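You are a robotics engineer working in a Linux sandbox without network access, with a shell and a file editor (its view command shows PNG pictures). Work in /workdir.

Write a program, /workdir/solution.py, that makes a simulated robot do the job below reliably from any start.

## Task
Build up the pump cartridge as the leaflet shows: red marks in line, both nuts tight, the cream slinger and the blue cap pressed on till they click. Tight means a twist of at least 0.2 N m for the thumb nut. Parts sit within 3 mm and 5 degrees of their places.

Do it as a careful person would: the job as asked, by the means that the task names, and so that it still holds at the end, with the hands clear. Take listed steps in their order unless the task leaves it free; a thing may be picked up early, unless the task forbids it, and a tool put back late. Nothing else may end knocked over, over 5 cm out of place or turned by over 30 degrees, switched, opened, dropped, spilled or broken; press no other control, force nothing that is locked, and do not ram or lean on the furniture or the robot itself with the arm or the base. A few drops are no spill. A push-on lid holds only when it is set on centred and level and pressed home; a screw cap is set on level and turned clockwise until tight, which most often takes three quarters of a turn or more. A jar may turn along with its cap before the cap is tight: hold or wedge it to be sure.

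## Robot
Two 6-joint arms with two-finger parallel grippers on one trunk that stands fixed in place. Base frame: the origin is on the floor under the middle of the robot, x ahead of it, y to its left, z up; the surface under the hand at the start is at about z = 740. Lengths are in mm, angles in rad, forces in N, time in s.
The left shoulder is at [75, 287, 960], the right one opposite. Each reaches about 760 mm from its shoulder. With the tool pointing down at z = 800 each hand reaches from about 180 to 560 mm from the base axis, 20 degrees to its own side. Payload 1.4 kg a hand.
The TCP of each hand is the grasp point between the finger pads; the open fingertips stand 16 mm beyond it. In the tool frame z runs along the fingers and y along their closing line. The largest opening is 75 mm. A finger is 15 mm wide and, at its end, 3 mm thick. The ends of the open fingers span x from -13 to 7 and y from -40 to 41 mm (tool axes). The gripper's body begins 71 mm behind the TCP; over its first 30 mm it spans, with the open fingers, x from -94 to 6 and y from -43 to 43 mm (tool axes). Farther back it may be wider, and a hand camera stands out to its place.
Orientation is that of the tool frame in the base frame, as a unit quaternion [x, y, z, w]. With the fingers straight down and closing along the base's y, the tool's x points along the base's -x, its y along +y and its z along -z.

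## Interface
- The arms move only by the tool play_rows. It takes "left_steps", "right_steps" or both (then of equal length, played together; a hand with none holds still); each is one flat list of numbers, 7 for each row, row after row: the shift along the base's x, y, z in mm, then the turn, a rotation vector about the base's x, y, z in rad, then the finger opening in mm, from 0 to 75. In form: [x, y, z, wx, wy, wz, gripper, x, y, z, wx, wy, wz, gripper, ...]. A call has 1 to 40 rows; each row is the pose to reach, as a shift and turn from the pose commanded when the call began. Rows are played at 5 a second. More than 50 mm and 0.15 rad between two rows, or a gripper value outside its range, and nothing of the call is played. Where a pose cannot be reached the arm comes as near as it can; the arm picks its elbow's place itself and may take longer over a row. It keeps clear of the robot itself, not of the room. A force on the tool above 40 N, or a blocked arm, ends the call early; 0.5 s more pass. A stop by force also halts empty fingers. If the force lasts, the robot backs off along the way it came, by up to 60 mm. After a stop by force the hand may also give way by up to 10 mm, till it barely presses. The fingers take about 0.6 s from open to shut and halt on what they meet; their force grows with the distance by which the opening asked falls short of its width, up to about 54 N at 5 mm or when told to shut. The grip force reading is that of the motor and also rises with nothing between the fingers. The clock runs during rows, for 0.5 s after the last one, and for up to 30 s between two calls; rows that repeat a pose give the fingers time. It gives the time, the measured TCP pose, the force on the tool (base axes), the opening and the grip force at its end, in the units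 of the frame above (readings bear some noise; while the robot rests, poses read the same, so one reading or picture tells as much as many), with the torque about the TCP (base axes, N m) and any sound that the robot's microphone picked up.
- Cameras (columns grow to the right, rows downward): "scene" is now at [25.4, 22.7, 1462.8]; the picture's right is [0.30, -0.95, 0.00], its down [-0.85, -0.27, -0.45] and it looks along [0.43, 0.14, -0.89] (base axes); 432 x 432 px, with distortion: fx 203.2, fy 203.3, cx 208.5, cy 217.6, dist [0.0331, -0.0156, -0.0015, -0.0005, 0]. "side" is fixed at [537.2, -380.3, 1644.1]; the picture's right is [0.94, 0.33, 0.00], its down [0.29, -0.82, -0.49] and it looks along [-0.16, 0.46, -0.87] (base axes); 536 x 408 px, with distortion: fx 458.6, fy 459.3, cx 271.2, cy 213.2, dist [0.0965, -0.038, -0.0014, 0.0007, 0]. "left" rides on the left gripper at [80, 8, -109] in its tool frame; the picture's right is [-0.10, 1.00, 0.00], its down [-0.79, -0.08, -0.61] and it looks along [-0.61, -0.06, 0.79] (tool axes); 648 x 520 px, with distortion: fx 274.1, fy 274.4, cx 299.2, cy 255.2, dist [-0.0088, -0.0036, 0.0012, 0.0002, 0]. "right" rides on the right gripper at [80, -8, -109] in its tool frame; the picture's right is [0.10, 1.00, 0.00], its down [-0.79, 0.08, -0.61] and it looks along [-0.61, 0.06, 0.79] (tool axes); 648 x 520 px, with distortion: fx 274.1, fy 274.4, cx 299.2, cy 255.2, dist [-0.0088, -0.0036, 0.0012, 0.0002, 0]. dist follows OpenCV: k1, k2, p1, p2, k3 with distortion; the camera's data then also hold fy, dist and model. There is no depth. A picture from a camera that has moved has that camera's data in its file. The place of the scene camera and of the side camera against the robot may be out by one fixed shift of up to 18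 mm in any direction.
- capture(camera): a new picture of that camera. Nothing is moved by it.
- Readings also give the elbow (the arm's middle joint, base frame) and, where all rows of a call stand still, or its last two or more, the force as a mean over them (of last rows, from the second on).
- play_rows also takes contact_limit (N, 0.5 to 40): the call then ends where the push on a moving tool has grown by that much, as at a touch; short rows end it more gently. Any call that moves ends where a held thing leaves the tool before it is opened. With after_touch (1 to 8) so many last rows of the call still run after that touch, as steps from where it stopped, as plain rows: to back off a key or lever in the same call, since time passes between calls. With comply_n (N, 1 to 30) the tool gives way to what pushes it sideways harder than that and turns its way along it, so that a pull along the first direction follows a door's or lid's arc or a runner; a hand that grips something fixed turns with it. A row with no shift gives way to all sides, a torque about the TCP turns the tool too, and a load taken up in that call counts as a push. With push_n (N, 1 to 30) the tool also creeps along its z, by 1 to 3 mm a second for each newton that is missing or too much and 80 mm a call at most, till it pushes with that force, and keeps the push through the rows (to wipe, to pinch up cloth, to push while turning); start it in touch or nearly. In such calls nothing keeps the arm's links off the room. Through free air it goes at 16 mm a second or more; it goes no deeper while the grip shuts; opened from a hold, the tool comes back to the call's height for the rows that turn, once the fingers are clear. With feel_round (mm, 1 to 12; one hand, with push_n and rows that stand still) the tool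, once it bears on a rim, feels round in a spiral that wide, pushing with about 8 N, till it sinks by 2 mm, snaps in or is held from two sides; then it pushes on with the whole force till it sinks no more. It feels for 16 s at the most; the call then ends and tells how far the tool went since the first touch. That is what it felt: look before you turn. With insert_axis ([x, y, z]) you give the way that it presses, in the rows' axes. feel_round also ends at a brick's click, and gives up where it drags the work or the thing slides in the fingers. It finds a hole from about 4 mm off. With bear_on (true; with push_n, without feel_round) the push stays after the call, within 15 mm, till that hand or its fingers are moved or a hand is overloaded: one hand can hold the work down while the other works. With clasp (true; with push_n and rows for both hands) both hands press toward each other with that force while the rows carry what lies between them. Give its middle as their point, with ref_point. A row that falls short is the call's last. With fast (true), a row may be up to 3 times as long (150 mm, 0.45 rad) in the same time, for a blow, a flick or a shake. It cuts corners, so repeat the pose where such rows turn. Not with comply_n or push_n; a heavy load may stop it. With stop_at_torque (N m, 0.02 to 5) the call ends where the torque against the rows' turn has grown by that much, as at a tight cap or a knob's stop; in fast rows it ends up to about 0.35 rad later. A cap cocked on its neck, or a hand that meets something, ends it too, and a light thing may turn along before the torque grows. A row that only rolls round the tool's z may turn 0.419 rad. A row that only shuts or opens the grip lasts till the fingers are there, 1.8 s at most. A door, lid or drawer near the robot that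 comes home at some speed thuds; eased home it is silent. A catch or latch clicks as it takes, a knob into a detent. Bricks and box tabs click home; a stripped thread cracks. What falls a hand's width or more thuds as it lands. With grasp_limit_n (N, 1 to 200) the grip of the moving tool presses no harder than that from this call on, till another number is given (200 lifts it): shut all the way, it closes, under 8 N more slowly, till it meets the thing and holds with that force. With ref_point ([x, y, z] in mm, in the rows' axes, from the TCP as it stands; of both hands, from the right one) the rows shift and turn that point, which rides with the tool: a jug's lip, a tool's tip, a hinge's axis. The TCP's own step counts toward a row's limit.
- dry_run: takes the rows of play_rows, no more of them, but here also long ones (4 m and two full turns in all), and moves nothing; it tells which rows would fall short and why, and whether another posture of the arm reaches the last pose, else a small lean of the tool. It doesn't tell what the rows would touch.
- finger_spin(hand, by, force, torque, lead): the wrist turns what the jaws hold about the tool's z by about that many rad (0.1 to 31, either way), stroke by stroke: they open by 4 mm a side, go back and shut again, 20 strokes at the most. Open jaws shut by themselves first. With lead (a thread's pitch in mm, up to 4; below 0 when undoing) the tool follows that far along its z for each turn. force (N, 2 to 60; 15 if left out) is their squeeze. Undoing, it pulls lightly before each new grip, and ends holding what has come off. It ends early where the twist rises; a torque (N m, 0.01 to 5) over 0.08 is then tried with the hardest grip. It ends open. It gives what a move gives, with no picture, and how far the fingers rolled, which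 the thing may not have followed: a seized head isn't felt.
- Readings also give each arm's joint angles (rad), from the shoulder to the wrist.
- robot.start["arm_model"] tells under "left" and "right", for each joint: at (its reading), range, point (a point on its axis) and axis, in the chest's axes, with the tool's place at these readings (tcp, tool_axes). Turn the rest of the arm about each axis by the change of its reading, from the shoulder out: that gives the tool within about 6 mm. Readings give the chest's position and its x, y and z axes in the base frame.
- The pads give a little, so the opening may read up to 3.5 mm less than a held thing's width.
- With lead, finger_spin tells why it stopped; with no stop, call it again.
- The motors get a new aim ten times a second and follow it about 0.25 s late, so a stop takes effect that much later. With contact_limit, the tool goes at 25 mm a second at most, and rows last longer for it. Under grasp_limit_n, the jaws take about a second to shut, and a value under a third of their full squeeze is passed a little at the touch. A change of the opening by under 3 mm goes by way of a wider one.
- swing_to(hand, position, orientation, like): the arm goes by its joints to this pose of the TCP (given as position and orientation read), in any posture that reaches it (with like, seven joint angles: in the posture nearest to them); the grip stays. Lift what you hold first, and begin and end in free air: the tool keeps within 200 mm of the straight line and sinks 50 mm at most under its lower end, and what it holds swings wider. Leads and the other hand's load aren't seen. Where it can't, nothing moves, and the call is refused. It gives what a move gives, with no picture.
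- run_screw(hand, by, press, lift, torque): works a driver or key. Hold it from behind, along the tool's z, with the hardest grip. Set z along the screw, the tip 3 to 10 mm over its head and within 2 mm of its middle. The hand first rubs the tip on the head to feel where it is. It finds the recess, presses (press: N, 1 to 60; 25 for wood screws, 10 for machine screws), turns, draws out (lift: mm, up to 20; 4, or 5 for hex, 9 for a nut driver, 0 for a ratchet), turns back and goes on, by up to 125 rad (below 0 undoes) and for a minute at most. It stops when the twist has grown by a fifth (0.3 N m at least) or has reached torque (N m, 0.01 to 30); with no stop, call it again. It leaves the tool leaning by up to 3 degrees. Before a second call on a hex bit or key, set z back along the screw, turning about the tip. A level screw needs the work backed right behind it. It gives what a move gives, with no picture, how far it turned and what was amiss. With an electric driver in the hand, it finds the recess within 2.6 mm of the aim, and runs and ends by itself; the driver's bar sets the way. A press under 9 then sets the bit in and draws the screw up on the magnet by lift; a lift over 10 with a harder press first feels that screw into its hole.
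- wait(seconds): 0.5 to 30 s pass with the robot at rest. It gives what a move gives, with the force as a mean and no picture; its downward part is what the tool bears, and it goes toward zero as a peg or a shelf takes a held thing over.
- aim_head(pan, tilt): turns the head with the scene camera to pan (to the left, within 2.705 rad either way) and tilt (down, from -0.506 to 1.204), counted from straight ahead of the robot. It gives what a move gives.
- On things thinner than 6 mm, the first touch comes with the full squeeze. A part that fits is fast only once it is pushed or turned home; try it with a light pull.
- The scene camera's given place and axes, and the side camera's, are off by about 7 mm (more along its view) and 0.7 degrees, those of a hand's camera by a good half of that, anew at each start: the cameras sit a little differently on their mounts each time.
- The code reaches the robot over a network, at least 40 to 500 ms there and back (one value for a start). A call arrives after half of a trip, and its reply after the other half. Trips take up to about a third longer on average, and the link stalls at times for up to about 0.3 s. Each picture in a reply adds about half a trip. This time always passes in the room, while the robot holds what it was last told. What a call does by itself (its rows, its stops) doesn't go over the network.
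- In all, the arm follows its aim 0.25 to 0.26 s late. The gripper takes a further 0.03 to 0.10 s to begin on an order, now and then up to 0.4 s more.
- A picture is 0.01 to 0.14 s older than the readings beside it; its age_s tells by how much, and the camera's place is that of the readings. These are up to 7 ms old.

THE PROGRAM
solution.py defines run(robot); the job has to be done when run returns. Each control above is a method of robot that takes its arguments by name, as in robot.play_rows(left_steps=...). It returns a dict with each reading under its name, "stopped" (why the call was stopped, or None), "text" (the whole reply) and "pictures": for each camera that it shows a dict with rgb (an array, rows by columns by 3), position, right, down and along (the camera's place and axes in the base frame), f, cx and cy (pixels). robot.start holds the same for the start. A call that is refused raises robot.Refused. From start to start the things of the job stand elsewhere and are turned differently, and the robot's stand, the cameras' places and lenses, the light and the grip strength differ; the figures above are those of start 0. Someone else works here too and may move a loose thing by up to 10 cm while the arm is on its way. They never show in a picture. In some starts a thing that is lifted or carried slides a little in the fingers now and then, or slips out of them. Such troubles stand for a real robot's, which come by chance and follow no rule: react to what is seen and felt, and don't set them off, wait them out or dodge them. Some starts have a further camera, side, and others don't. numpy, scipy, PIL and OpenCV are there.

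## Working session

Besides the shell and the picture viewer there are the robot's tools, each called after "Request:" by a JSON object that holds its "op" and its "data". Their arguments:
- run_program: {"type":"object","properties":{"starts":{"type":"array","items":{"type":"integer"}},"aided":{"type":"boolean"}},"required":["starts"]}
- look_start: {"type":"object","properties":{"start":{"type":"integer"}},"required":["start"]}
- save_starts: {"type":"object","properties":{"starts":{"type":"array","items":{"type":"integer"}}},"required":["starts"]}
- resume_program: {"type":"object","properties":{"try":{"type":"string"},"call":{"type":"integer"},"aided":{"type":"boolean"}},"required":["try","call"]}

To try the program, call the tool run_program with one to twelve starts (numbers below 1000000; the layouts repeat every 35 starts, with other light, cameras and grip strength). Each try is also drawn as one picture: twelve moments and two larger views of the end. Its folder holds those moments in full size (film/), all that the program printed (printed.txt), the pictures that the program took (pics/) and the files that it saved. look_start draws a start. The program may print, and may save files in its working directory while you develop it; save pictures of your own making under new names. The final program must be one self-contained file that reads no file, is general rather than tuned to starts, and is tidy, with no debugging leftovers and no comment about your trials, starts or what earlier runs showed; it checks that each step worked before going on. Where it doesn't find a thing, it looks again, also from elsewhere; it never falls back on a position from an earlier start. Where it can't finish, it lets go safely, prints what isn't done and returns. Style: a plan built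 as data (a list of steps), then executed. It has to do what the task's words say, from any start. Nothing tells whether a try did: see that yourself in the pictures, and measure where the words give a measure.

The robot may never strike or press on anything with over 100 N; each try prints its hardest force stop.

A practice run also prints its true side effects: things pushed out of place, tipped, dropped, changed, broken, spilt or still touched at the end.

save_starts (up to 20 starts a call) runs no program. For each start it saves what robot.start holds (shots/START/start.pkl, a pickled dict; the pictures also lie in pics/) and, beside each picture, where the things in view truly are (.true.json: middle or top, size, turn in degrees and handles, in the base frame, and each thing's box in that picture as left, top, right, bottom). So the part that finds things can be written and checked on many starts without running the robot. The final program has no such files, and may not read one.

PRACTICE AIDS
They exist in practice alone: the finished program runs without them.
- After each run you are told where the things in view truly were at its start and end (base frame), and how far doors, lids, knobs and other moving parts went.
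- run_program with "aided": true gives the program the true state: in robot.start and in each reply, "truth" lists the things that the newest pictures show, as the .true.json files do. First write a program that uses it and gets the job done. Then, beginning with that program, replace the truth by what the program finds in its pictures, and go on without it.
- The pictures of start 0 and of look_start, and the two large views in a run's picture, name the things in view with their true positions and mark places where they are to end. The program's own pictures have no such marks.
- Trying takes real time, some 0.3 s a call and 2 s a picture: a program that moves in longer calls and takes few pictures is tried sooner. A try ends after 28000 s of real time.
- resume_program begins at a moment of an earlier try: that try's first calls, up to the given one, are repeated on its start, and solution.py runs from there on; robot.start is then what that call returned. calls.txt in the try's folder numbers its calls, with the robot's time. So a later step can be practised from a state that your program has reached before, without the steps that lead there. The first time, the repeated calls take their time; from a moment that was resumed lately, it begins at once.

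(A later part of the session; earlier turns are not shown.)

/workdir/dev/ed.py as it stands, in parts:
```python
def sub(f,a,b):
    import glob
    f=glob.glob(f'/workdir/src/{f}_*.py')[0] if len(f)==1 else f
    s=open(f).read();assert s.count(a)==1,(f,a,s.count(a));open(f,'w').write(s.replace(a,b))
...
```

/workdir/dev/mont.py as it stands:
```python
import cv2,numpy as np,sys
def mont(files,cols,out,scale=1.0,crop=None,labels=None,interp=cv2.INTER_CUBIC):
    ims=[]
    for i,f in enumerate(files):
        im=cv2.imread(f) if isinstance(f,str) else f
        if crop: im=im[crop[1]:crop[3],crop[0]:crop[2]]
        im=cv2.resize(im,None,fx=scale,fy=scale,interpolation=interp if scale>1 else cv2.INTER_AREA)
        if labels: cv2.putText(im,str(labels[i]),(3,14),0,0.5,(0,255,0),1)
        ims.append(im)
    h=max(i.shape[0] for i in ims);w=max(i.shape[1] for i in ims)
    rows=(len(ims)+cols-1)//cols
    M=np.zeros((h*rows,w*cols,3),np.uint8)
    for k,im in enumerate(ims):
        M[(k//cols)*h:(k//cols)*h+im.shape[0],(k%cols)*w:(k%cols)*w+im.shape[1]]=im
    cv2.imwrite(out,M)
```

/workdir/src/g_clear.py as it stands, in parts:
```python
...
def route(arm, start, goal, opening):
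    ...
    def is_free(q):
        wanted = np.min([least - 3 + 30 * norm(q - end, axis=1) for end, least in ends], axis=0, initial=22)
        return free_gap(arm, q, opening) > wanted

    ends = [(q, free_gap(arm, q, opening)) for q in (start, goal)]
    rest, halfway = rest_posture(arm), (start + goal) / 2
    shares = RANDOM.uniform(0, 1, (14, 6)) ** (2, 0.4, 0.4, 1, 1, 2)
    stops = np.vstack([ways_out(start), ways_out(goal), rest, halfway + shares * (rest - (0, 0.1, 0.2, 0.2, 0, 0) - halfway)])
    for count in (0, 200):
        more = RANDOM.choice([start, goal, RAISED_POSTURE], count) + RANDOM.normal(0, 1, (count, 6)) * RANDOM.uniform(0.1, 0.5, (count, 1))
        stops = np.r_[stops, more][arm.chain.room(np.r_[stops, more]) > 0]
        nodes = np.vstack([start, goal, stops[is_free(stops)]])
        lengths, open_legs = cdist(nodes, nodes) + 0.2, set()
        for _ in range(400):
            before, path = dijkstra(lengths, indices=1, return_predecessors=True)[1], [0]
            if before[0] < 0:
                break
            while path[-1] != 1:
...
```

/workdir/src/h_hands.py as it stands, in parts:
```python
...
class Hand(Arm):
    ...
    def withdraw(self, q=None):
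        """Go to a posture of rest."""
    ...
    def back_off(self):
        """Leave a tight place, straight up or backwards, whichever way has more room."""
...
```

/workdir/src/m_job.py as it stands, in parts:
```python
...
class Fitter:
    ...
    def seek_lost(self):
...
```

```bash
cd /workdir; cat src/m_job.py src/z_run.py; cat dev/x1.py
```

```text
# ---------------------------------------------------------------- the job

@dataclass(eq=False)
class Step:
    """One part to be fitted: its seat on another part, and the heights over the seat at which it meets a rim."""

    kind: Kind
    on: Kind
    seat: np.ndarray
    rims: tuple
    drop: float = 0.0  # the height from which it is left to slide home, or is pressed or screwed home
    aside: float = 0.0  # how far the first rim's middle lies off the seat's, along y
    finish: str = ""


PLAN = [
    *[Step(PIN, STAND, flat(x, y, 22), (12,), drop=3) for x, y in PIN_HOLES],
    Step(THICK_RING, STAND, flat(0, 0, 34), (74, 14)),
    Step(TALL_ROTOR, STAND, flat(0, 0, 23.5), (22, 10.5), aside=1.5),
    *[Step(LONG_VANE, TALL_ROTOR, flat(x, 0, 10.5), (21.5,), drop=15) for x in (16, -16)],
    Step(MIDDLE_PLATE, STAND, flat(0, 0, 56), (52,)),
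    Step(THIN_RING, STAND, flat(0, 0, 66), (42,)),
    Step(SHORT_ROTOR, TALL_ROTOR, flat(0, 0, 42.5), (16, 9.5), aside=1.5),
    *[Step(SHORT_VANE, SHORT_ROTOR, flat(x, 0, 0), (15.5,), drop=10) for x in (16, -16)],
    Step(COVER, STAND, flat(0, 0, 82), (26,)),
    *[Step(WASHER, STAND, flat(x, 0, 94), (14,), drop=6) for x in STUDS],
    *[Step(NUT, STAND, flat(x, 0, 98), (10,), drop=3, finish="screw") for x in STUDS],
    Step(BUSH, COVER, flat(0, 0, 3), (25, 9)),
    Step(SLINGER, BUSH, flat(0, 0, 18), (7,), finish="click"),
    Step(CAP, COVER, flat(0, -PORT, 3), (9,), finish="click"),
    Step(VALVE, COVER, flat(0, PORT, 3), (9,), drop=2),
]
AROUND = np.array(list(product(np.arange(-3.6, 3.7, 0.3), np.arange(-3.6, 3.7, 0.3), [0])))
ATTEMPTS = 7
EASY_REACH = 460
TIGHT = 0.3  # N m: the twist asked for, and some more for the joints' friction


def fingertip_poses(kind):
    """The ways to set the shut fingertips on the top of a part."""
    leans = np.arange(-52.5, 40, 7.5) * DEG
    corners = np.outer(PAD[0] - 4.5 * np.sign(leans), X) + TIP * Z
    G = pose(kind.size[2] * Z) @ turn(Z, angles(24))[:, None] @ DOWN @ turn(Y, leans) @ pose(-corners)
    return Grips(G.reshape(-1, 4, 4), *np.zeros((3, 24 * len(leans))))


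class Fitter:
    """Works through the plan."""

    def __init__(self, robot):
        self.world, self.wishes, self.placed = World(robot), {}, {}
        for arm in self.world.arms:
            arm.read(robot.start)
            arm.stay()

    # ------------------------------------------------ getting ready

    def survey(self, _):
        pictures = sweep(self.world)
        if self.world.bench is None:
            find_fixtures(self.world, pictures)
        find_parts(self.world, pictures)

    def bring_stand_near(self, _):
        """Slide the stand into reach where it is too far off, first putting aside the parts that are in its way."""
        world = self.world
        for _ in range(12):
            self.seek_lost()
            if not world.holder and min(reach_of(arm, world.stand.centre) for arm in world.arms) < EASY_REACH:
                return
            shift, parts = plan_slide(world)
            if parts and not world.holder:
                grip, arm, part = cheapest((picking(arm, part, part.T), arm, part) for arm in world.arms for part in parts)
                pick(arm, part, grip)
            if world.holder:
                way = [(STAND_SWEEP, shifted(world.stand.T, share * shift)) for share in np.linspace(0, 1, 5)]
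                self.put_aside(world.holder, way)
            elif norm(shift) > 15:
                slide_stand(world, shift)
            else:
                return

    # ------------------------------------------------ fetching a part

    def seat(self, step):
        return self.world.all(step.on)[0].T @ step.seat

    def placing(self, arm, grips, part, step, least=0.0):
        seat = self.seat(step)
        return placing(arm, grips, part, seat, step.drop, CLEAR_HEIGHT - seat[2, 3], least=least)

    def wanted(self, arm, part, step):
        """All grips of a part, at what it costs this arm to fit the part from them."""
        if arm not in self.wishes:
            grips = self.wishes[arm] = self.placing(arm, grips_of(part.kind), part, step)
            grips.cost = on_any_side(grips, part.kind)
        return self.wishes[arm]

    def choose_grip(self, part, T, step):
        """The cost, the arm and the grip to take a part from T with, so that this arm or the other one can fit it."""
        picks = {arm: picking(arm, part, T) for arm in self.world.arms}
        options = [(np.inf, None, None)]
        for arm, grips in picks.items():
            if len(grips.best()):
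                total = grips.cost + self.wanted(arm, part, step).cost
                options.append((total.min(), arm, grips[total.argmin()]))
        for arm, grips in picks.items():
            ways = len(grips) // len(part.kind.symmetries)
            for grip in grips[grips.cost.reshape(-1, ways).argmin(0) * ways + np.arange(ways)].best(24)[::3]:
                if min(option[0] for option in options) > grip.cost + 2.5:
                    cost = meeting(arm, grip, self.wanted(self.world.other(arm), part, step)).cost
                    options.append((grip.cost + 2 + min(cost, 20), arm, grip))
        return min(options, key=lambda option: option[0])

    def take(self, step):
        """Pick up the part for a step that is the easiest to fit."""
        world = self.world
        self.seek_lost()
        if all(part.fitted for part in world.all(step.kind)):
            find_parts(world, sweep(world))
        parts = [part for part in world.all(step.kind) if not part.fitted]
        if not parts:
            raise Trouble(f"no {step.kind.name} is to be seen")
        if step.kind in SIGNS:
            tell_way_round(world, parts[0])
        _, arm, grip, part = min(((*self.choose_grip(part, part.T, step), part) for part in parts),
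                                 key=lambda option: option[0])
        if arm is None:
            arm = by_nearness(world, part.centre)[0]
            try:
                grip, = cheapest([(improvised(arm, part),)])
            except Trouble:
                world.lose(part)
                raise
        pick(arm, part, grip)

    def put_aside(self, arm, keep_free=(), step=None):
        """Set the held part down, for a step so that it is easy to take up and fit from there."""
        part = arm.held
        taker = min(self.world.arms, key=lambda hand: self.wanted(hand, part, step).cost.min()) if step else arm
        tools = list(islice(resting_places(arm, taker, keep_free), 16 if step else 1))
        if not tools:
            raise Trouble(f"there is no place to put the {part.kind.name} down")
        if step:
            tools = sorted(tools[::4 if part.kind.alike == ROUND else 1],
                           key=lambda tool: round(2 * min(self.choose_grip(part, tool @ part.local, step)[0], 99)))
        set_down(arm, tools[0])

    def fetch(self, step):
        """Get a part for the step into a hand that can fit it. Gives that arm and its grip."""
        world, passed = self.world, False
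        for _ in range(6):
            if not world.holder:
                self.take(step)
            arm, part = world.holder, world.holder.held
            ways = self.placing(arm, held_grip(arm).turned(part.kind), part, step, -1).best()
            cost, plan = ways.cost.min(initial=np.inf), Meeting(np.inf)
            if cost > 2.5 and not passed and arm.firm:
                plan = meeting(arm, held_grip(arm)[0], self.wanted(world.other(arm), part, step), 10000)
            passed = plan.cost + 2 < cost
            if passed:
                pass_on(arm, plan)
            elif len(ways):
                return arm, ways[0]
            else:
                self.put_aside(arm, step=step)
        raise Trouble(f"no grip was found from which the {step.kind.name} can be fitted")

    # ------------------------------------------------ fitting it

    def stack(self, step):
        """What to look at to learn where a step's seat is."""
        top = [part for part in self.placed.values() if part.kind in PLATES][-1:]
        return list(dict.fromkeys([self.world.stand, *top, *self.world.all(step.on)]))

    def line_up(self, arm, step, grip):
        """Hold the part just over its first rim and look from two sides. Gives the tool's pose for each height."""
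        world, part, other = self.world, arm.held, self.world.other(arm)
        part.reframe(inv(grip.G @ part.local))

        def tool(height):
            return raised(self.seat(step), height) @ inv(part.local)

        other.make_room(world.stand.centre)
        arm.travel(arm.inverse(tool(CLEAR_HEIGHT - self.seat(step)[2, 3])))
        world.stand.loosen(scatter((1, 1, 0), (0, 0, 1)))
        picture = arm.look()
        if not any([sighted(world, picture, thing) for thing in self.stack(step)[:2]]):
            world.lose(world.stand)
            raise Trouble("the stand is not where it was")
        sight_held(arm, picture)
        arm.settle(arm.straight(tool(step.rims[0] + 7)))
        points = np.r_[ring(part.T[:3, 3], min(part.kind.size[0], 80)), ring(part.centre, 4)]
        side = other.look_at(points, 30, taken=[arm.camera.T[:3, 3]], shun=[arm.inverse(tool(step.drop))])
        may_have_slid(part, 0.5, 1.5)
        for picture in (side, arm.look()):
            for thing in (*self.stack(step), part):
                sighted(world, picture, thing)
        return tool

    def offset(self, part, step):
        """Where a part is, counted from its seat."""
        return part.T[:3, 3] - self.seat(step)[:3, 3]

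    def tap(self, arm, step, tool, rim, aim, miss):
        """Set the part on a rim and push it on lightly. Gives where it landed and where it got to.

        The landing is made by the shoulder alone: the other joints stick, so it is known where the part comes down.
        """
        shoulder = np.eye(6)[1]
        q = arm.inverse(shifted(tool(rim), aim - miss))
        dip = shoulder / -arm.chain.jacobian(q)[2, 1]
        arm.play([*arm.straight(shifted(tool(rim + 4), aim), pace=8), *(q - 3.5 * dip + SHAKE),
                  *(q + shoulder * FRICTION + np.outer((0, 1.5, 2.5), dip))])
        landed = self.offset(arm.held, step)
        deeper = shifted(tool(max(rim - 6, step.drop)), landed * (1, 1, 0) - miss) @ arm.held.local
        wiggle = (0, 0.04, 0.04, -0.04, -0.04, 0) if miss.any() and step.kind.alike < ROUND else (0,)
        arm.shake(arm.inverse(deeper @ turn(Z, wiggle) @ inv(arm.held.local)))
        return landed, self.offset(arm.held, step)

    def start_thread(self, arm):
        """Turn the held nut a little while bearing on it, till it stays on its stud against a light pull."""
        nut, G = arm.held.T, inv(arm.held.local)
        turns = np.linspace(0, 0.5, 5)
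        for _ in range(3):
            forth, back = (arm.inverse(raised(nut, -2) @ turn(Z, way * turns) @ G) for way in (-1, 1))
            forth, back = (q[np.minimum.accumulate(arm.chain.room(q)) > 0] for q in (forth, back))
            arm.push = np.r_[-3 * Z, 0, 0, 0]
            arm.shake([arm.q, *back, *back[::-1], *forth])
            T, arm.push = arm.T, np.zeros(6)
            arm.shake(arm.straight(raised(T, 9), pace=5))
            caught = arm.T[2, 3] - T[2, 3] < 4.5
            arm.shake([arm.inverse(T)])
            if caught:
                return
        raise Trouble("the thumb nut's thread does not catch")

    def feel_in(self, arm, step, tool, rim, middle):
        """Tap the part on a rim, each time where the way in is likeliest, till it goes in. Gives where it did."""
        odds, miss = (1 + (AROUND ** 2).sum(1) / 2) ** -2.5, np.zeros(3)
        caught = np.exp(-cdist(AROUND, AROUND, "sqeuclidean"))
        for _ in range(10):
            aim = middle + AROUND[(caught @ odds).argmax()]
            landed, there = self.tap(arm, step, tool, rim, aim, miss)
            if there[2] < rim - (1.6 if step.finish == "screw" else 2.7):
                return there * (1, 1, 0)
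            miss += 0.5 * (landed - aim) * (1, 1, 0)
            for tried, share in ((landed, 0.85), (there, 0.5)):
                odds = odds * (1 - share * np.exp(-((middle + AROUND - tried)[:, :2] ** 2).sum(1) / 0.7))
        raise Trouble(f"the {step.kind.name} does not go in")

    def lower(self, arm, step, tool):
        middle = step.aside * self.world.stand.T[:3, 1]
        for rim in step.rims:
            middle = (self.feel_in(arm, step, tool, rim, middle) - middle) / 2
        if step.finish:
            return
        for further in (0, 3, 6):
            if self.offset(arm.held, step)[2] > step.drop + 1 + further / 4:
                arm.shake(arm.straight(shifted(tool((step.drop or -2) - further), middle), pace=6))
        if self.offset(arm.held, step)[2] > step.drop + 3:
            raise Trouble(f"the {step.kind.name} does not go home")

    def bear_down(self, arm, forces):
        """Push straight down, harder and harder till there is a click, then ease off."""
        T, clicks = arm.T, self.world.clicks
        for force in forces:
            if self.world.clicks <= clicks:
                arm.push = np.r_[-force * Z, 0, 0, 0]
                arm.shake([arm.inverse(raised(T, arm.T[2, 3] - T[2, 3]))])
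        arm.push = np.outer(np.linspace(0.9, 0.1, 10), arm.push)
        arm.play([arm.goal] * 10)
        arm.push = np.zeros(6)

    def rise(self, arm):
        """Draw the empty hand straight up off the stack."""
        T = arm.T
        arm.goal, arm.push = arm.q, np.zeros(6)
        ends = raised(T, np.linspace(max(CLEAR_HEIGHT + 15 - T[2, 3], 30), 10, 6))
        arm.line(ends[np.argmax(arm.chain.room(arm.inverse(ends)) > 0)], pace=10)

    def release(self, arm, step):
        """Let go of the part, opening as wide as there is room."""
        world, part = self.world, arm.held
        height = self.offset(part, step)[2] if step.finish == "screw" else 0
        openings = np.minimum(arm.width + np.array([5, 9, 14]), WIDEST)
        gaps = [hand_gap(raised(arm.T, np.array([0, 10, 25])), wide, wide, world.obstacles(), 2.5).min() for wide in openings]
        let_go(arm, openings[np.argmax(gaps + openings / 20)], world.stand)
        part.reset(inv(world.stand.T) @ raised(self.seat(step), height), scatter((0.6, 0.6, 0.3), (0.3, 0.3, 1.5)), world.stand)
        part.fitted, self.placed[step] = True, part
        self.rise(arm)

    def place(self, step):
        arm, grip = self.fetch(step)
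        tool, clicks = self.line_up(arm, step, grip), self.world.clicks
        try:
            self.lower(arm, step, tool)
            if step.finish == "screw":
                self.start_thread(arm)
            if step.finish == "click" and self.world.clicks == clicks:
                self.bear_down(arm, (6, 11, 16, 22))
        except Trouble:
            if self.world.clicks <= clicks:
                raise
        self.release(arm, step)

    # ------------------------------------------------ finishing and checking

    def press(self, part, height, forces):
        """Push a part that stands so high over its seat home with the shut fingertips."""
        world = self.world
        grip, arm = cheapest((placing(arm, fingertip_poses(part.kind), part, part.T, 4, height + 35), arm)
                             for arm in world.arms)
        world.other(arm).make_room(part.centre)
        arm.settle(arm.way_to(arm.inverse(raised(part.T @ grip.G, height + 35))), 0)
        sighted(world, arm.look(), world.stand)
        arm.settle(arm.straight(raised(part.T @ grip.G, height + 6)))
        arm.shake(arm.straight(raised(part.T @ grip.G, -1), pace=4))
        self.bear_down(arm, forces)
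        self.rise(arm)

    def is_tight(self, arm):
        """Whether the nut between the fingers bears the twist that it has to."""
        arm.goal, T = arm.q, arm.T
        for _ in range(4):
            arm.push[5] -= TIGHT + 0.08 - min(arm.torque[2], TIGHT) if arm.push[5] or arm.torque[2] < 0 else TIGHT
            arm.grip(0)
            if arm.torque[2] > TIGHT:
                return True
            if abs(yaw_of(arm.T @ inv(T))) > 0.05:
                break
        arm.push = np.zeros(6)
        return False

    def tighten(self, nut, seat):
        """Run a nut down stroke by stroke, quickly at first, till it is tight."""
        world, opening, caught = self.world, 38, nut.T[2, 3] - seat[2, 3]
        (_, grip, angle), arm = max(((stroke(arm, nut), arm) for arm in world.arms), key=lambda option: option[0][0])
        if grip is None:
            raise Trouble("no hand can turn the nut")

        def arc(step):
            return arm.inverse(nut.T @ turn(Z, -np.linspace(0, angle, int(angle / step) + 2)) @ grip.G)

        world.other(arm).withdraw()
        arm.settle(arm.way_to(arm.inverse(raised(nut.T @ grip.G, 30)), opening), opening)
        picture = arm.look()
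        nut.loosen(scatter((0, 0, 1), 0))
        for thing in (world.stand, *world.all(COVER), nut):
            sighted(world, picture, thing)
        arm.settle(arm.straight(nut.T @ grip.G, pace=12))
        quick, tight = True, False
        for count in range(int((caught + 4) * 2 * np.pi / angle)):
            quick &= count * angle < 30 and nut.T[2, 3] > seat[2, 3] + 1.5
            rows = arc(0.3 if quick else 0.13)
            try:
                arm.play([rows[0], rows[0], *rows], 0, **({"fast": True} if quick else {"stop_at_torque": 0.2}))
                stiff = arm.torque[2] > 0.2
            except Stopped as stop:
                stiff = True
                if "torque" not in str(stop) and "held thing" not in str(stop):
                    arm.grip(opening)
                    raise
            between_fingers = 20 < arm.opening < 28
            quick, tight = quick and not stiff, stiff and between_fingers and self.is_tight(arm)
            nut.local = raised(nut.local, -np.clip(nut.T[2, 3] - seat[2, 3], 0, angle / 2 / np.pi))
            if tight or not between_fingers:
                break
            back = arc(0.3)[norm(arc(0.3) - arm.goal, axis=1).argmin()::-1]
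            arm.play([back[0], back[0], *back], opening, fast=True)
            if stiff or count % 4 == 1:
                arm.settle(back[-1:])
        arm.grip(opening)
        self.rise(arm)
        if not tight:
            raise Trouble("the thumb nut does not come tight")
        nut.local = inv(world.stand.T) @ seat

    def inspect(self, step, pictures):
        """How clearly the pictures show the step's part at its seat, and how high over it."""
        part, seat = self.placed[step], self.seat(step)
        guesses = [(part.kind, T) for T in raised(seat, np.arange(0, step.drop + 7, 3))]
        prior = scatter(1, min(60 / part.shape.radius, 5), pose(part.shape.centre))
        finding = recognise(guesses, prior, pictures, self.world.bodies(part), False)
        return finding.merit, finding.T[2, 3] - seat[2, 3] if finding.kind else 0

    def check(self, step):
        """Look whether the part sits home, and push it there if it has stuck on the way."""
        world, part, pictures = self.world, self.placed[step], []
        for arm in world.arms:
            if norm(arm.T[:3, 3] - part.centre) < 350:
                pictures.append(arm.look())
                for thing in self.stack(step):
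                    sighted(world, pictures[-1], thing)
        merit, height = self.inspect(step, pictures)
        if merit > 0.35 and height > (6 if part.kind is WASHER else 4) and step.drop and not step.finish:
            self.press(part, height, (2, 4))

    def make_fast(self):
        """Press on the parts that click in, till a click has been heard for each."""
        parts = [part for step, part in self.placed.items() if step.finish == "click"]
        for part in reversed(parts):
            if self.world.clicks < len(parts):
                self.press(part, 3, (8, 16, 24))
        if self.world.clicks < len(parts):
            raise Trouble(f"the {parts[-1].kind.name} does not click")

    def carry_out(self, step, attempt):
        """Do a step, or what is left of it. Every other attempt begins with a new grip."""
        world, self.wishes = self.world, {}
        if world.holder and attempt % 2 == 0:
            part = world.holder.held
            self.put_aside(world.holder, step=step if part.kind is step.kind else None)
            if part in world.things:
                world.lose(part)
        if step not in self.placed:
            self.place(step)
        part = self.placed[step]
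        if step.finish == "screw":
            self.tighten(part, self.seat(step))
        self.make_fast()
        self.check(step)

    # ------------------------------------------------ troubles

    def seek_lost(self):
        world = self.world
        while world.lost:
            kind, point = world.lost.pop()
            if kind is STAND:
                seek_stand(world)
            else:
                seek(world, kind, point)

    def recover(self):
        """Get the hands clear, feel whether a held part is still there, and look for whatever is lost."""
        world = self.world
        for arm in world.arms:
            if arm.held:
                arm.goal, arm.push = arm.q, np.zeros(6)
                arm.grip(0)
                if arm.opening < 1.2:
                    world.lose(arm.held)
                    arm.held = None
        for arm in sorted(world.arms, key=lambda arm: arm.held is not None):
            arm.back_off()
        self.seek_lost()

    def persist(self, action, *arguments):
        """Try an action again and again, putting things right in between."""
        for attempt in range(ATTEMPTS):
            try:
                if attempt:
                    self.recover()
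                return action(*arguments, attempt)
            except Trouble as trouble:
                if attempt == ATTEMPTS - 1:
                    raise
                print(f"trying again: {trouble}")

    def leave(self, _):
        """Put down what is still held and take both hands away."""
        if self.world.holder:
            self.put_aside(self.world.holder)
        for arm in self.world.arms:
            arm.back_off()
            arm.withdraw()


def run(robot):
    fitter, left_to_do = Fitter(robot), list(PLAN)
    try:
        fitter.persist(fitter.survey)
        with suppress(Trouble):
            fitter.persist(fitter.bring_stand_near)
        while left_to_do:
            fitter.persist(fitter.carry_out, left_to_do[0])
            left_to_do.pop(0)
        print("The cartridge is built up.")
    except (Trouble, robot.Refused) as trouble:
        print(f"Stopped: {trouble}. Not done: " + ", ".join(step.kind.name for step in left_to_do))
    with suppress(Trouble, robot.Refused):
        fitter.persist(fitter.leave)
ATTEMPTS=4;LIMIT[0]=4200
def main(robot):
    f=Fitter(robot);w=f.world
    f.persist(f.survey);say('found',len(w.things));checkpoint(f,'survey')
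    try: f.persist(f.bring_stand_near)
    except Trouble as e: say('GAVE UP stand',e)
    checkpoint(f,'stand')
    for k,st in enumerate(PLAN):
        try:
            if st.on is STAND or any(t.fitted for t in w.all(st.on)): f.persist(f.carry_out,st)
        except TimeUp: raise
        except Exception as e:
            say('GAVE UP',st.kind.name,repr(e))
            if not isinstance(e,Trouble): traceback.print_exc(file=LOG)
            if st.kind in PLATES: break
            with suppress(Trouble): f.recover()
        checkpoint(f,f'{k+1} {st.kind.name}')
    f.persist(f.leave)
    for p in range(2):
        by_nearness(w,w.stand.centre)[0].look_at(ring(w.stand.centre+40*Z,100),(25,65)[p]);say('END',[(t['name'].split()[-1],) for t in TRUTH.get('now',[])].__len__(),truth(None))
run=guarded(main)
```

```bash
cd /workdir; cat dev/mock.py; cat dev/harness.py; cat dev/ed.py; cat dev/sm.py
```

```text
"""dev: a perfect robot without pictures, to shake out errors in the logic"""
import core,os,sys
os.makedirs('/tmp/mock',exist_ok=True);os.chdir('/tmp/mock')
exec('''
class R:
    Refused=KeyError
def play(s,postures,opening=None,**o):
    postures=np.array(postures)
    if np.isnan(postures).any(): raise Trouble("nan")
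    s.aim(postures);CNT[0]+=1;CNT[1]+=len(postures)*.2+.8
    if opening is not None: s.asked=opening
    s.q=s.goal=postures[-1];s.opening=max(s.asked,W[0] if s.asked==0 else 0) if not s.held else s.width
    p=np.atleast_2d(s.push)[-1];s.torque=-1.1*p[3:]+(0,0,.3*('stop_at_torque' in o));s.world.clicks+=p[2]<-23
Hand.play=play;W=[0];CNT=[0,0]
class Pic: pass
def look(s):
    p=Pic();p.arm=s;p.T=s.camera.T;return p
Hand.look=look
World.sight=lambda s,p,a,f,sh,least=0:Fit(f.T,0,60,100)
_c=close_on
def close_on(a,t,g): W[0]=g.width or g.opening-10;_c(a,t,g);W[0]=24;print(a.name[0]+str(round(g.width)),end=' ')
World.lose=lambda s,t:t.kind is STAND or print('LOSE',end=' ')
Fitter.inspect=lambda *a:(.5,0);_st=Fitter.start_thread
def st_(s,a):
    try: _st(s,a)
    except Trouble as e:
        if 'catch' not in str(e): raise
Fitter.start_thread=st_;way_round=lambda *a:30
_w=Hand.way_to
def way_to(s,q,o=None):
    try: return _w(s,q,o)
    except Trouble:
        o=s.world.other(s);print([(s.forward(x)[:3,3].round(),x,arm_gap(s,x,40).round(),mutual_gap(s,x,o,o.q).round(),body_gap(hand_balls(s,x,40),s.world.obstacles()).round()) for x in (s.goal,q)]);raise
Hand.way_to=way_to
def tr(n):
    g=globals()[n]
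    def f(*a): print(n,end=' ');return g(*a)
    globals()[n]=f
for n in ('pass_on','set_down','slide_stand'): tr(n)
_la=Hand.look_at
def look_at(s,pts,*a,**k):
    p=_la(s,pts,*a,**k)
    if p is None or norm(p.T[:3,3]-pts[0])>320: print('NOVIEW' if p is None else 'far',end=' ')
    return p
Hand.look_at=look_at
ATTEMPTS=1
for r in sys.argv[1:]:
    w=layout(int(r));f=Fitter.__new__(Fitter);f.world=w;f.placed={};w.lost=[];w.clicks=0;CNT[:]=0,0;t0=time.time()
    for a in w.arms: a.q=a.goal=rest_posture(a);a.opening=30;a.stay();a.width=0
    print('\\n##',r,int(r)%35,w.stand.centre.round(),end=' ')
    try: f.persist(f.bring_stand_near)
    except Trouble as e: print('GAVE UP',e,end=' ')
    print(w.stand.centre.round(),end=' ')
    for k,st in enumerate(PLAN):
        if all(t.fitted for t in w.all(st.kind)): t=w.add(st.kind,f.seat(st),scatter(1,1));t.fitted=True;continue
        print(f'|{k+1}',end=' ')
        try: f.persist(f.carry_out,st)
        except Trouble as e:
            print('GAVE UP',e,end=' ')
            if st not in f.placed: t=w.holder.held if w.holder else [t for t in w.all(st.kind) if not t.fitted][0];t.reset(f.seat(st),scatter(1,1));t.fitted=True
            for a in w.arms: a.held=None;a.q=a.goal=rest_posture(a)
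    f.persist(f.leave);print(np.round(CNT),round(time.time()-t0),flush=True)
''',core.__dict__)
"""dev: logging wrapper round the real program"""

import traceback
LOG=open('log.txt','a');T0=time.time();N=[0];TRUTH={};CALLS=[]
def say(*a): print(f'{N[0]:4d}',*[np.round(x,2) if isinstance(x,(np.ndarray,float)) else x for x in a],file=LOG,flush=True)
class Spy:
    def __init__(s,r): s.r=r;s.start=r.start;s.Refused=r.Refused
    def __reduce__(s): return (int,())
    def __getattr__(s,name):
        def f(**kw):
            if time.time()-T0>LIMIT[0] or os.path.exists('/workdir/STOP'): raise TimeUp()
            r=getattr(s.r,name)(**kw);N[0]+=1
            ex=[l for l in r['text'].split('\n') if not l.startswith(('left_','right_','time','chest','head','stops so'))and 'allow' not in l]
            if name!='capture' and (ex or r['stopped']): say('!!',name,r['stopped'],ex)
            if r.get('truth') and name=='capture': TRUTH['now']=r['truth']
            return r
        return f
def truth(kind):
    tr=TRUTH.get('now',[]);st=[t for t in tr if 'stand' in t['name']]
    if not st: return None
    S=inv(flat(*st[0]['centre'][:2],740,st[0]['yaw']*DEG))
    return [(apply(S,t['centre'])[:2].round(1).tolist(),t['foot_top_z'][0]-740,round(wrap(t['yaw']-st[0]['yaw'],360)),t['tilt']) for t in tr if (kind is None or t['name']==kind.name or kind.name.split()[-1]==t['name'].split()[-1] and kind in (WASHER,VALVE,CAP,SLINGER)) and norm(apply(S,t['centre'])[:2])<70]
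os.makedirs('d',exist_ok=True)
_look=Hand.look
def look(s):
    p=_look(s);p.n=N[0];cv2.imwrite(f'd/{p.n:04d}.jpg',p.rgb[...,::-1],[1,97,cv2.IMWRITE_JPEG_SAMPLING_FACTOR,cv2.IMWRITE_JPEG_SAMPLING_FACTOR_444]);keep(s.world,p,'look',s.T[:3,3]);return p
def keep(s,p,name,c): pickle.dump((p.T,p.focal,p.middle,p.distortion,TRUTH.get('now'),[(t.kind.name,t.T) for t in s.things],[(a.opening,a.T) for a in s.arms],name,c),open(f'd/{p.n:04d}.pkl','wb'))
Hand.look=look
_sight=World.sight
def sight(s,picture,arm,frame,shape,least=.45):
    before=inv(arm.camera.T)@frame.T;f=_sight(s,picture,arm,frame,shape,least)
    if s.bench is not None and least<9:
        name=frame.kind.name if isinstance(frame,Thing) else 'fingers';c=apply(f.T,shape.centre)
        say('   see',arm.name[0],name,f'q={f.quality:.2f} n={f.seen:.0f} d={picture.distance(c):.0f}',(untwist(inv(before)@inv(arm.camera.T)@frame.T)/np.repeat([1,DEG],3)).round(1))
        keep(s,picture,name,apply(frame.T,shape.centre))
    return f
World.sight=sight
_play=Hand.play
def play(s,postures,*a,**k):
    g=s.goal
    try: return _play(s,postures,*a,**k)
    except Stopped as e:
        if 'torque grew' not in str(e) and 'held thing' not in str(e): pickle.dump((s,g,postures),open(f'stop_{N[0]:04d}.pkl','wb'))
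        raise
    finally: CALLS.append((N[0],s.name,s.chain.inverse(s.command),s.q,s.force,s.torque,s.goal,s.held and s.held.kind.name))
Hand.play=play
_settle=Hand.settle
def settle(s,*a,**k):
    r=_settle(s,*a,**k);say('   settle',s.name[0],s.T[:3,3]-s.forward(s.goal)[:3,3],'bias',(s.bias*np.repeat([1,1000],3)).round(1));return r
Hand.settle=settle
def trace(name,fmt=lambda a,r:''):
    owner,_,attr=name.rpartition('.');g=getattr(globals()[owner],attr) if owner else globals()[attr]
    def f(*a,**k):
        t=time.process_time()
        try: r=g(*a,**k)
        except Trouble as e: say(name,'TROUBLE',e);raise
        say(name,fmt(a,r),f'[{time.process_time()-t:.1f}s]');return r
    setattr(globals()[owner],attr,f) if owner else globals().__setitem__(attr,f)
def lean(T): return round(180-tilt_of(T)/DEG)
trace('identify',lambda a,r:f'{a[1][:3,3]} {r.kind and r.kind.name} {r.merit:.2f} tilt {r.kind and round(tilt_of(r.T)/DEG)} proof {r.proof:.0f}')
trace('tell_way_round',lambda a,r:f'{a[1].proof:.0f} {yaw_of(a[1].T)/DEG:.0f} tilt {tilt_of(a[1].T)/DEG:.0f} true {ab(a[1].kind)}')
trace('find_nested',lambda a,r:f'{a[1].name} {len(a[0].all(a[1]))}')
trace('Fitter.choose_grip',lambda a,r:f'{a[1].kind.name} at {a[2][:3,3].round()} cost {r[0]:.2f} '+(f'{r[1].name} w={r[2].width} lean={lean(a[2]@r[2].G)}' if r[1] else ''))
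trace('close_on',lambda a,r:f'{a[0].opening} of {a[2].width}')
for n in ('pass_on','sweep','Hand.back_off','Fitter.press','Fitter.tighten','Fitter.line_up'): trace(n)
trace('set_down',lambda a,r:f'{a[1][:3,3].round()}')
trace('close_looks',lambda a,r:f'{a[1].round()} {a[2]} {[p.n for p in r]}')
trace('seek',lambda a,r:f'{a[1].name} {[(t.centre.round(),round(tilt_of(t.T)/DEG)) for t in a[0].all(a[1])]} true {ab(a[1])}')
trace('seek_stand',lambda a,r:f'{a[0].stand.centre.round()} {yaw_of(a[0].stand.T)/DEG:.0f} true {ab(STAND)}')
trace('plan_slide',lambda a,r:f'{r[0]} {[t.kind.name for t in r[1]]}')
trace('slide_stand',lambda a,r:f'{a[0].stand.centre.round()}')
trace('Fitter.tap',lambda a,r:f'{a[4]} aim {a[5][:2].round(1)} {r[0].round(1)} {r[1].round(1)} F {a[1].force}')
trace('Fitter.lower',lambda a,r:f'{a[0].offset(a[1].held,a[2]).round(1)} lean {lean(a[1].T)} {a[1].name}')
trace('Fitter.start_thread',lambda a,r:f'{a[1].held.T[2,3]-838:.1f}')
trace('improvised',lambda a,r:f'{a[1].kind.name} '+(f'{r.cost[0]:.1f} open {r.opening[0]:.0f} lean {lean(a[1].T@r.G[0])} at {apply(r.G[0],PAD).round()} across {r.G[0][:3,1].round(1)}' if len(r) else ''))
trace('Fitter.is_tight',lambda a,r:f'{r} {a[1].torque} {a[1].opening}')
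trace('stroke',lambda a,r:f'{a[0].name} {r[0]:.1f} {r[2]:.1f}')
trace('Fitter.bear_down',lambda a,r:f'{a[0].world.clicks} {a[1].force}')
trace('Fitter.inspect',lambda a,r:f'{np.round(r,2)} {[p.n for p in a[2]]} {truth(a[1].kind)}')
def ab(k): return [(t['centre'],t['yaw'],t['tilt']) for t in TRUTH.get('now',[]) if t['name']==k.name or k.name.split()[-1]==t['name'].split()[-1] and k in (WASHER,VALVE,CAP,SLINGER,STAND)]
class TimeUp(Exception): pass
LIMIT=[1e9]
_print=print
def print(*a,**k): _print(*a,**k) if k else say('PRINT',*a)
def checkpoint(f,tag):
    pickle.dump((f,N[0]),open(f'ck_{N[0]:04d}.pkl','wb'));say('==== checkpoint',tag,f'real {time.time()-T0:.0f}s cpu {time.process_time():.0f}s')
def restore(robot,path):
    f,N[0]=pickle.load(open(path,'rb'));f.world.robot=robot;return f
def guarded(main):
    def run(robot):
        try: main(Spy(robot))
        except Exception: traceback.print_exc(file=LOG);_print(traceback.format_exc()[-200:])
        finally: pickle.dump(CALLS,open('calls.pkl','wb'));say(f'end real {time.time()-T0:.0f}s cpu {time.process_time():.0f}s')
    return run
def sub(f,a,b):
    import glob
    f=glob.glob(f'/workdir/src/{f}_*.py')[0] if len(f)==1 else f
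    s=open(f).read();assert s.count(a)==1,(f,a,s.count(a));open(f,'w').write(s.replace(a,b))
def swap(f,name,new):
    """replace a top-level def/class or a method by new text"""
    import glob,ast
    f=glob.glob(f'/workdir/src/{f}_*.py')[0];s=open(f).read();n=ast.parse(s)
    for p in name.split('.'): n,=[x for x in n.body if getattr(x,'name','')==p]
    L=s.split('\n');a=min([n.lineno]+[d.lineno for d in n.decorator_list])
    open(f,'w').write('\n'.join(L[:a-1]+(new.strip('\n').split('\n') if new else [])+L[n.end_lineno+(0 if new else 1 if '.' in name else 2):]))
import sys,glob,re,itertools
for pat in sys.argv[1:]:
  for d in sorted(glob.glob(f'/workdir/runs/{pat}')):
    out=[];last=''
    for l in open(d+'/log.txt'):
        n=l[:4].strip();t=l[5:].strip()
        if 'checkpoint' in t:
            m=re.search(r'checkpoint (\w+)',t);last=m[1]
            if last=='survey': out.append((n,'sv'))
            continue
        if 'torque grew' in t and '!!' in t: t='TQ'
        elif '!!' in t and 'left the tool' in t: t='SLIP'+('+thud' if 'thud' in t else '')
        elif 'left the tool' in t and 'PRINT' in t: continue
        elif '!!' in t: t='!'+re.sub(r"play_rows|None|heard: |[\[\]']|the commanded pose is now the measured one",'',t[2:]).strip()[:90]
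        elif 'GAVE' in t or 'PRINT' in t: t=f'[{last}+]'+t.replace('PRINT trying again:','').replace('PRINT','').replace('the ','').replace('Trouble','')[:70]
        elif 'end real' in t: pass
        elif re.match(r'\w+(\.\w+)*(Error|Stopped|Trouble|TimeUp)',l): n='';t=l.strip()[:100]
        else: continue
        out.append((n,t))
    print('##',d.split('/')[-1],end=': ')
    for t,g in itertools.groupby(out,key=lambda o:o[1]):
        g=list(g);print(g[0][0],t+(f' x{len(g)}' if len(g)>1 else ''),end='; ')
    print()
```

```bash
cd /workdir/dev; cat core.py | head -60; timeout 400 python mock.py 3 2>&1 | tail -5
```

```text
"""dev: loads the src modules into one namespace"""
import os;os.environ['OPENBLAS_NUM_THREADS']='1'
import glob,pickle,sys,time
for _f in sorted(glob.glob('/workdir/src/[a-y]_*.py')): exec(compile(open(_f).read(),_f,'exec'))
np.set_printoptions(suppress=True,linewidth=200,precision=2)
from mont import mont
def load(run,sel=None):
    import lib1
    L=pickle.load(open(f'/workdir/runs/{run}/log.pkl','rb'));out=[]
    for n,_,m in L:
        if n=='snap' and m['cam'] in lib1.K and (sel is None or sel(m)):
            p=Picture(dict(m,rgb=cv2.imread(f'/workdir/runs/{run}/'+m['file'])[...,::-1]));p.h=m['cam'];p.name=m['file'];p.truth=m['truth']
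            p.state={h:(lib1.K[h].qmeas(m['state'],h),m['state'][h+'_opening']) for h in lib1.K};out.append(p)
    np.set_printoptions(suppress=True,linewidth=200,precision=2)
    return out
def goto(w,p):
    for a in w.arms: a.moved(*p.state[a.name])
    a=getattr(w,p.h);w.place(p,a);return a
def draw(p,bodies,scale=2,centre=None,box=None,flip=True,gamma=.8,dots=True):
    c0=np.zeros(2,int);sz=p.size
    if centre is not None:
        sz=np.array([box,box]);c0=np.clip(p.pixels(np.array(centre,float))-box/2,0,p.size-box).astype(int)
    im=(255*(p.rgb[c0[1]:c0[1]+sz[1],c0[0]:c0[0]+sz[0],::-1]/255)**gamma).astype('uint8')
    im=cv2.resize(im,None,fx=scale,fy=scale,interpolation=cv2.INTER_CUBIC)
    for k,(s,T) in enumerate(bodies):
        v=View(p,apply(T,s.centre),s.radius,[b for j,b in enumerate(bodies) if j!=k]);o=v.outline(s,T)
        for u in (o[0]+v.corner-c0+.5)*scale-.5: cv2.circle(im,tuple(int(a) for a in np.round(u)),0 if scale<5 else 1,[(0,255,0),(255,255,0),(255,0,255)][k%3],-1)
    return im[::-1,::-1].copy() if flip else im
def ortho(P,z,xr,yr,s=1.,best=False):
    G=np.stack(np.meshgrid(np.arange(xr[1],xr[0],-s),np.arange(yr[1],yr[0],-s),[z],indexing='ij'),-1)[:,:,0];S=0;W=1e-20
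    for p in P:
        u=p.pixels(G);m=cv2.dilate(p.cover(p.grippers),np.ones((15,15)))
        w=p.shows(u)*(sample(m,u)==0)*(300/norm(G-p.T[:3,3],axis=-1))**(6 if not best else 30);S=S+sample(p.rgb,u,cv2.INTER_CUBIC)*w[...,None];W=W+w
    return (S/W[...,None]).astype('uint8')[...,::-1].copy()
from scipy.spatial import cKDTree
def shapefit(items,make,th,prior,iters=4,play=1.,sd=3.,reach=4,name=''):
    """items: list of [pictures,T,bodies]"""
    th=np.array(th,float);n=len(th);th0=th.copy()
    for it in range(iters):
        H=np.eye(n)/np.array(sd)**2;g=H@(th0-th);Q=[];R=[]
        for item in items:
            P,T=item[:2];mk=(lambda t:make(t,*item[3:]));m0=mk(th);ms=[mk(th+.05*e) for e in np.eye(n)]
            V=[View(p,apply(T,m0.centre),m0.radius+10,item[2]) for p in P]
            f=align(m0,T,prior,V,reach if it<2 else 2,play);item[1]=T=f.T;Q.append(f.quality);rows=[]
            if f.quality<.3: continue
            for k,v in enumerate(V):
                px,nn,ln,gr,mo=v.outline(m0,T)
                if len(px)<5: continue
                wd=(reach/2.5 if it<2 else .8);pl,st=v.steps(px,nn,reach);tr=st/(1+(pl/wd)**2)**2;b=np.arange(len(px)),tr.argmax(1);o=px+nn*pl[b][:,None]
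                def res(m):
                    a=v.outline(m,T);d,i=cKDTree(np.c_[a[0],a[3]*100,a[1]*8]).query(np.c_[px,gr*100,nn*8]);return ((px-a[0][i])*unit(a[1][i]+nn)).sum(1)
                A=np.array([-res(m)/.05 for m in ms]).T;w=tr[b]*np.minimum(ln/3,1)*(np.abs(A).max(1)<5)/.16
                S=np.zeros((len(px),2*len(V)));S[:,2*k:2*k+2]=nn;rows.append((A,np.c_[mo,S],w,pl[b]))
            A,Jm,w,r=map(np.concatenate,zip(*rows));K=np.diag(np.r_[np.zeros(6),np.full(2*len(V),play**-2)]);K[:6,:6]=np.linalg.inv(prior)
            Hp=np.linalg.inv(Jm.T@(Jm*w[:,None])+K);C=A.T@(Jm*w[:,None])
            H+=A.T@(A*w[:,None])-C@Hp@C.T;g+=A.T@(w*r)-C@Hp@(Jm.T@(w*r))
        th=th+np.linalg.solve(H,g)*1.2
    print(name,th.round(2),'sd',np.sqrt(np.diag(np.linalg.inv(H))).round(2),'q',np.mean(Q).round(2),np.min(Q).round(2),len(Q))
    return th
import copyreg

## 3 3 [561. 158. 795.] l60 set_down slide_stand l60 [451. 198. 795.] |1 l6 |2 l6 |3 l60 |4 l14 |5 l4 |6 l4 |7 l0 set_down LOSE l60 far |8 l60 |9 l12 |10 l4 |11 r13 pass_on l4 |12 l60 |13 l18 |14 l18 |15 l24 |16 l24 |17 l24 |18 r24 |19 l14 |20 l14 [ 409. 1443.] 55
```

```bash
cd /workdir/dev; python - <<'E'
from ed import *
sub('g','''        wanted = np.min([least - 3 + 30 * norm(q - end, axis=1) for end, least in ends], axis=0, initial=22)''','''        wanted = np.min([least - 3 + caution * 30 * norm(q - end, axis=1) for end, least in ends], axis=0,
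                        initial=10 + 12 * caution)''')
sub('g','''    for count in (0, 200):
''','''    for count, caution in ((0, 1), (200, 1), (100, 0.25)):
''')
sub('m','''            arm.back_off()
        self.seek_lost()
''','''            arm.back_off()
        for arm in (*world.arms, world.left):
            if not arm.held:
                with suppress(Trouble):
                    arm.withdraw()
        self.seek_lost()
''')
E
timeout 500 python mock.py 0 4 3 2>&1 | tail -5; ls ../STOP
```

```text
## 0 0 [396.  71. 795.] [396.  71. 795.] |1 l6 |2 l6 |3 l60 |4 l14 |5 r4 |6 l4 |7 l60 |8 l60 |9 l12 |10 l4 |11 r4 |12 l60 |13 r18 |14 r18 |15 l24 |16 r24 |17 l24 |18 l24 |19 l14 |20 l14 [ 375. 1293.] 55

## 4 4 [603. 111. 795.] l14 set_down l4 set_down slide_stand r60 [343. 121. 795.] |1 r6 |2 r6 |3 l60 |4 l42 pass_on r8 |5 l4 |6 r4 |7 l0 set_down LOSE l60 |8 l32 |9 l12 |10 l4 |11 r4 |12 l60 |13 r18 |14 r18 |15 r24 |16 r24 |17 l24 |18 r24 |19 l14 |20 r14 [ 430. 1501.] 63

## 3 3 [561. 158. 795.] l60 set_down slide_stand l60 [451. 198. 795.] |1 l6 |2 l6 |3 l60 |4 l14 |5 l4 |6 l4 |7 l0 set_down LOSE l60 |8 l60 |9 l12 |10 l4 |11 r13 pass_on l4 |12 l60 |13 l18 |14 l18 |15 l24 |16 l24 |17 l24 |18 r24 |19 l14 |20 l14 [ 411. 1458.] 58
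ls: cannot access '../STOP': No such file or directory
```

```bash
cd /workdir; grep -n "caution" src/g_clear.py; grep -n -A3 "world.left):" src/m_job.py; ls runs | tail -3
```

```text
130:        wanted = np.min([least - 3 + caution * 30 * norm(q - end, axis=1) for end, least in ends], axis=0,
131:                        initial=10 + 12 * caution)
138:    for count, caution in ((0, 1), (200, 1), (100, 0.25)):
449:        for arm in (*world.arms, world.left):
450-            if not arm.held:
451-                with suppress(Trouble):
452-                    arm.withdraw()
029_start105
029_start106
029_start107
```

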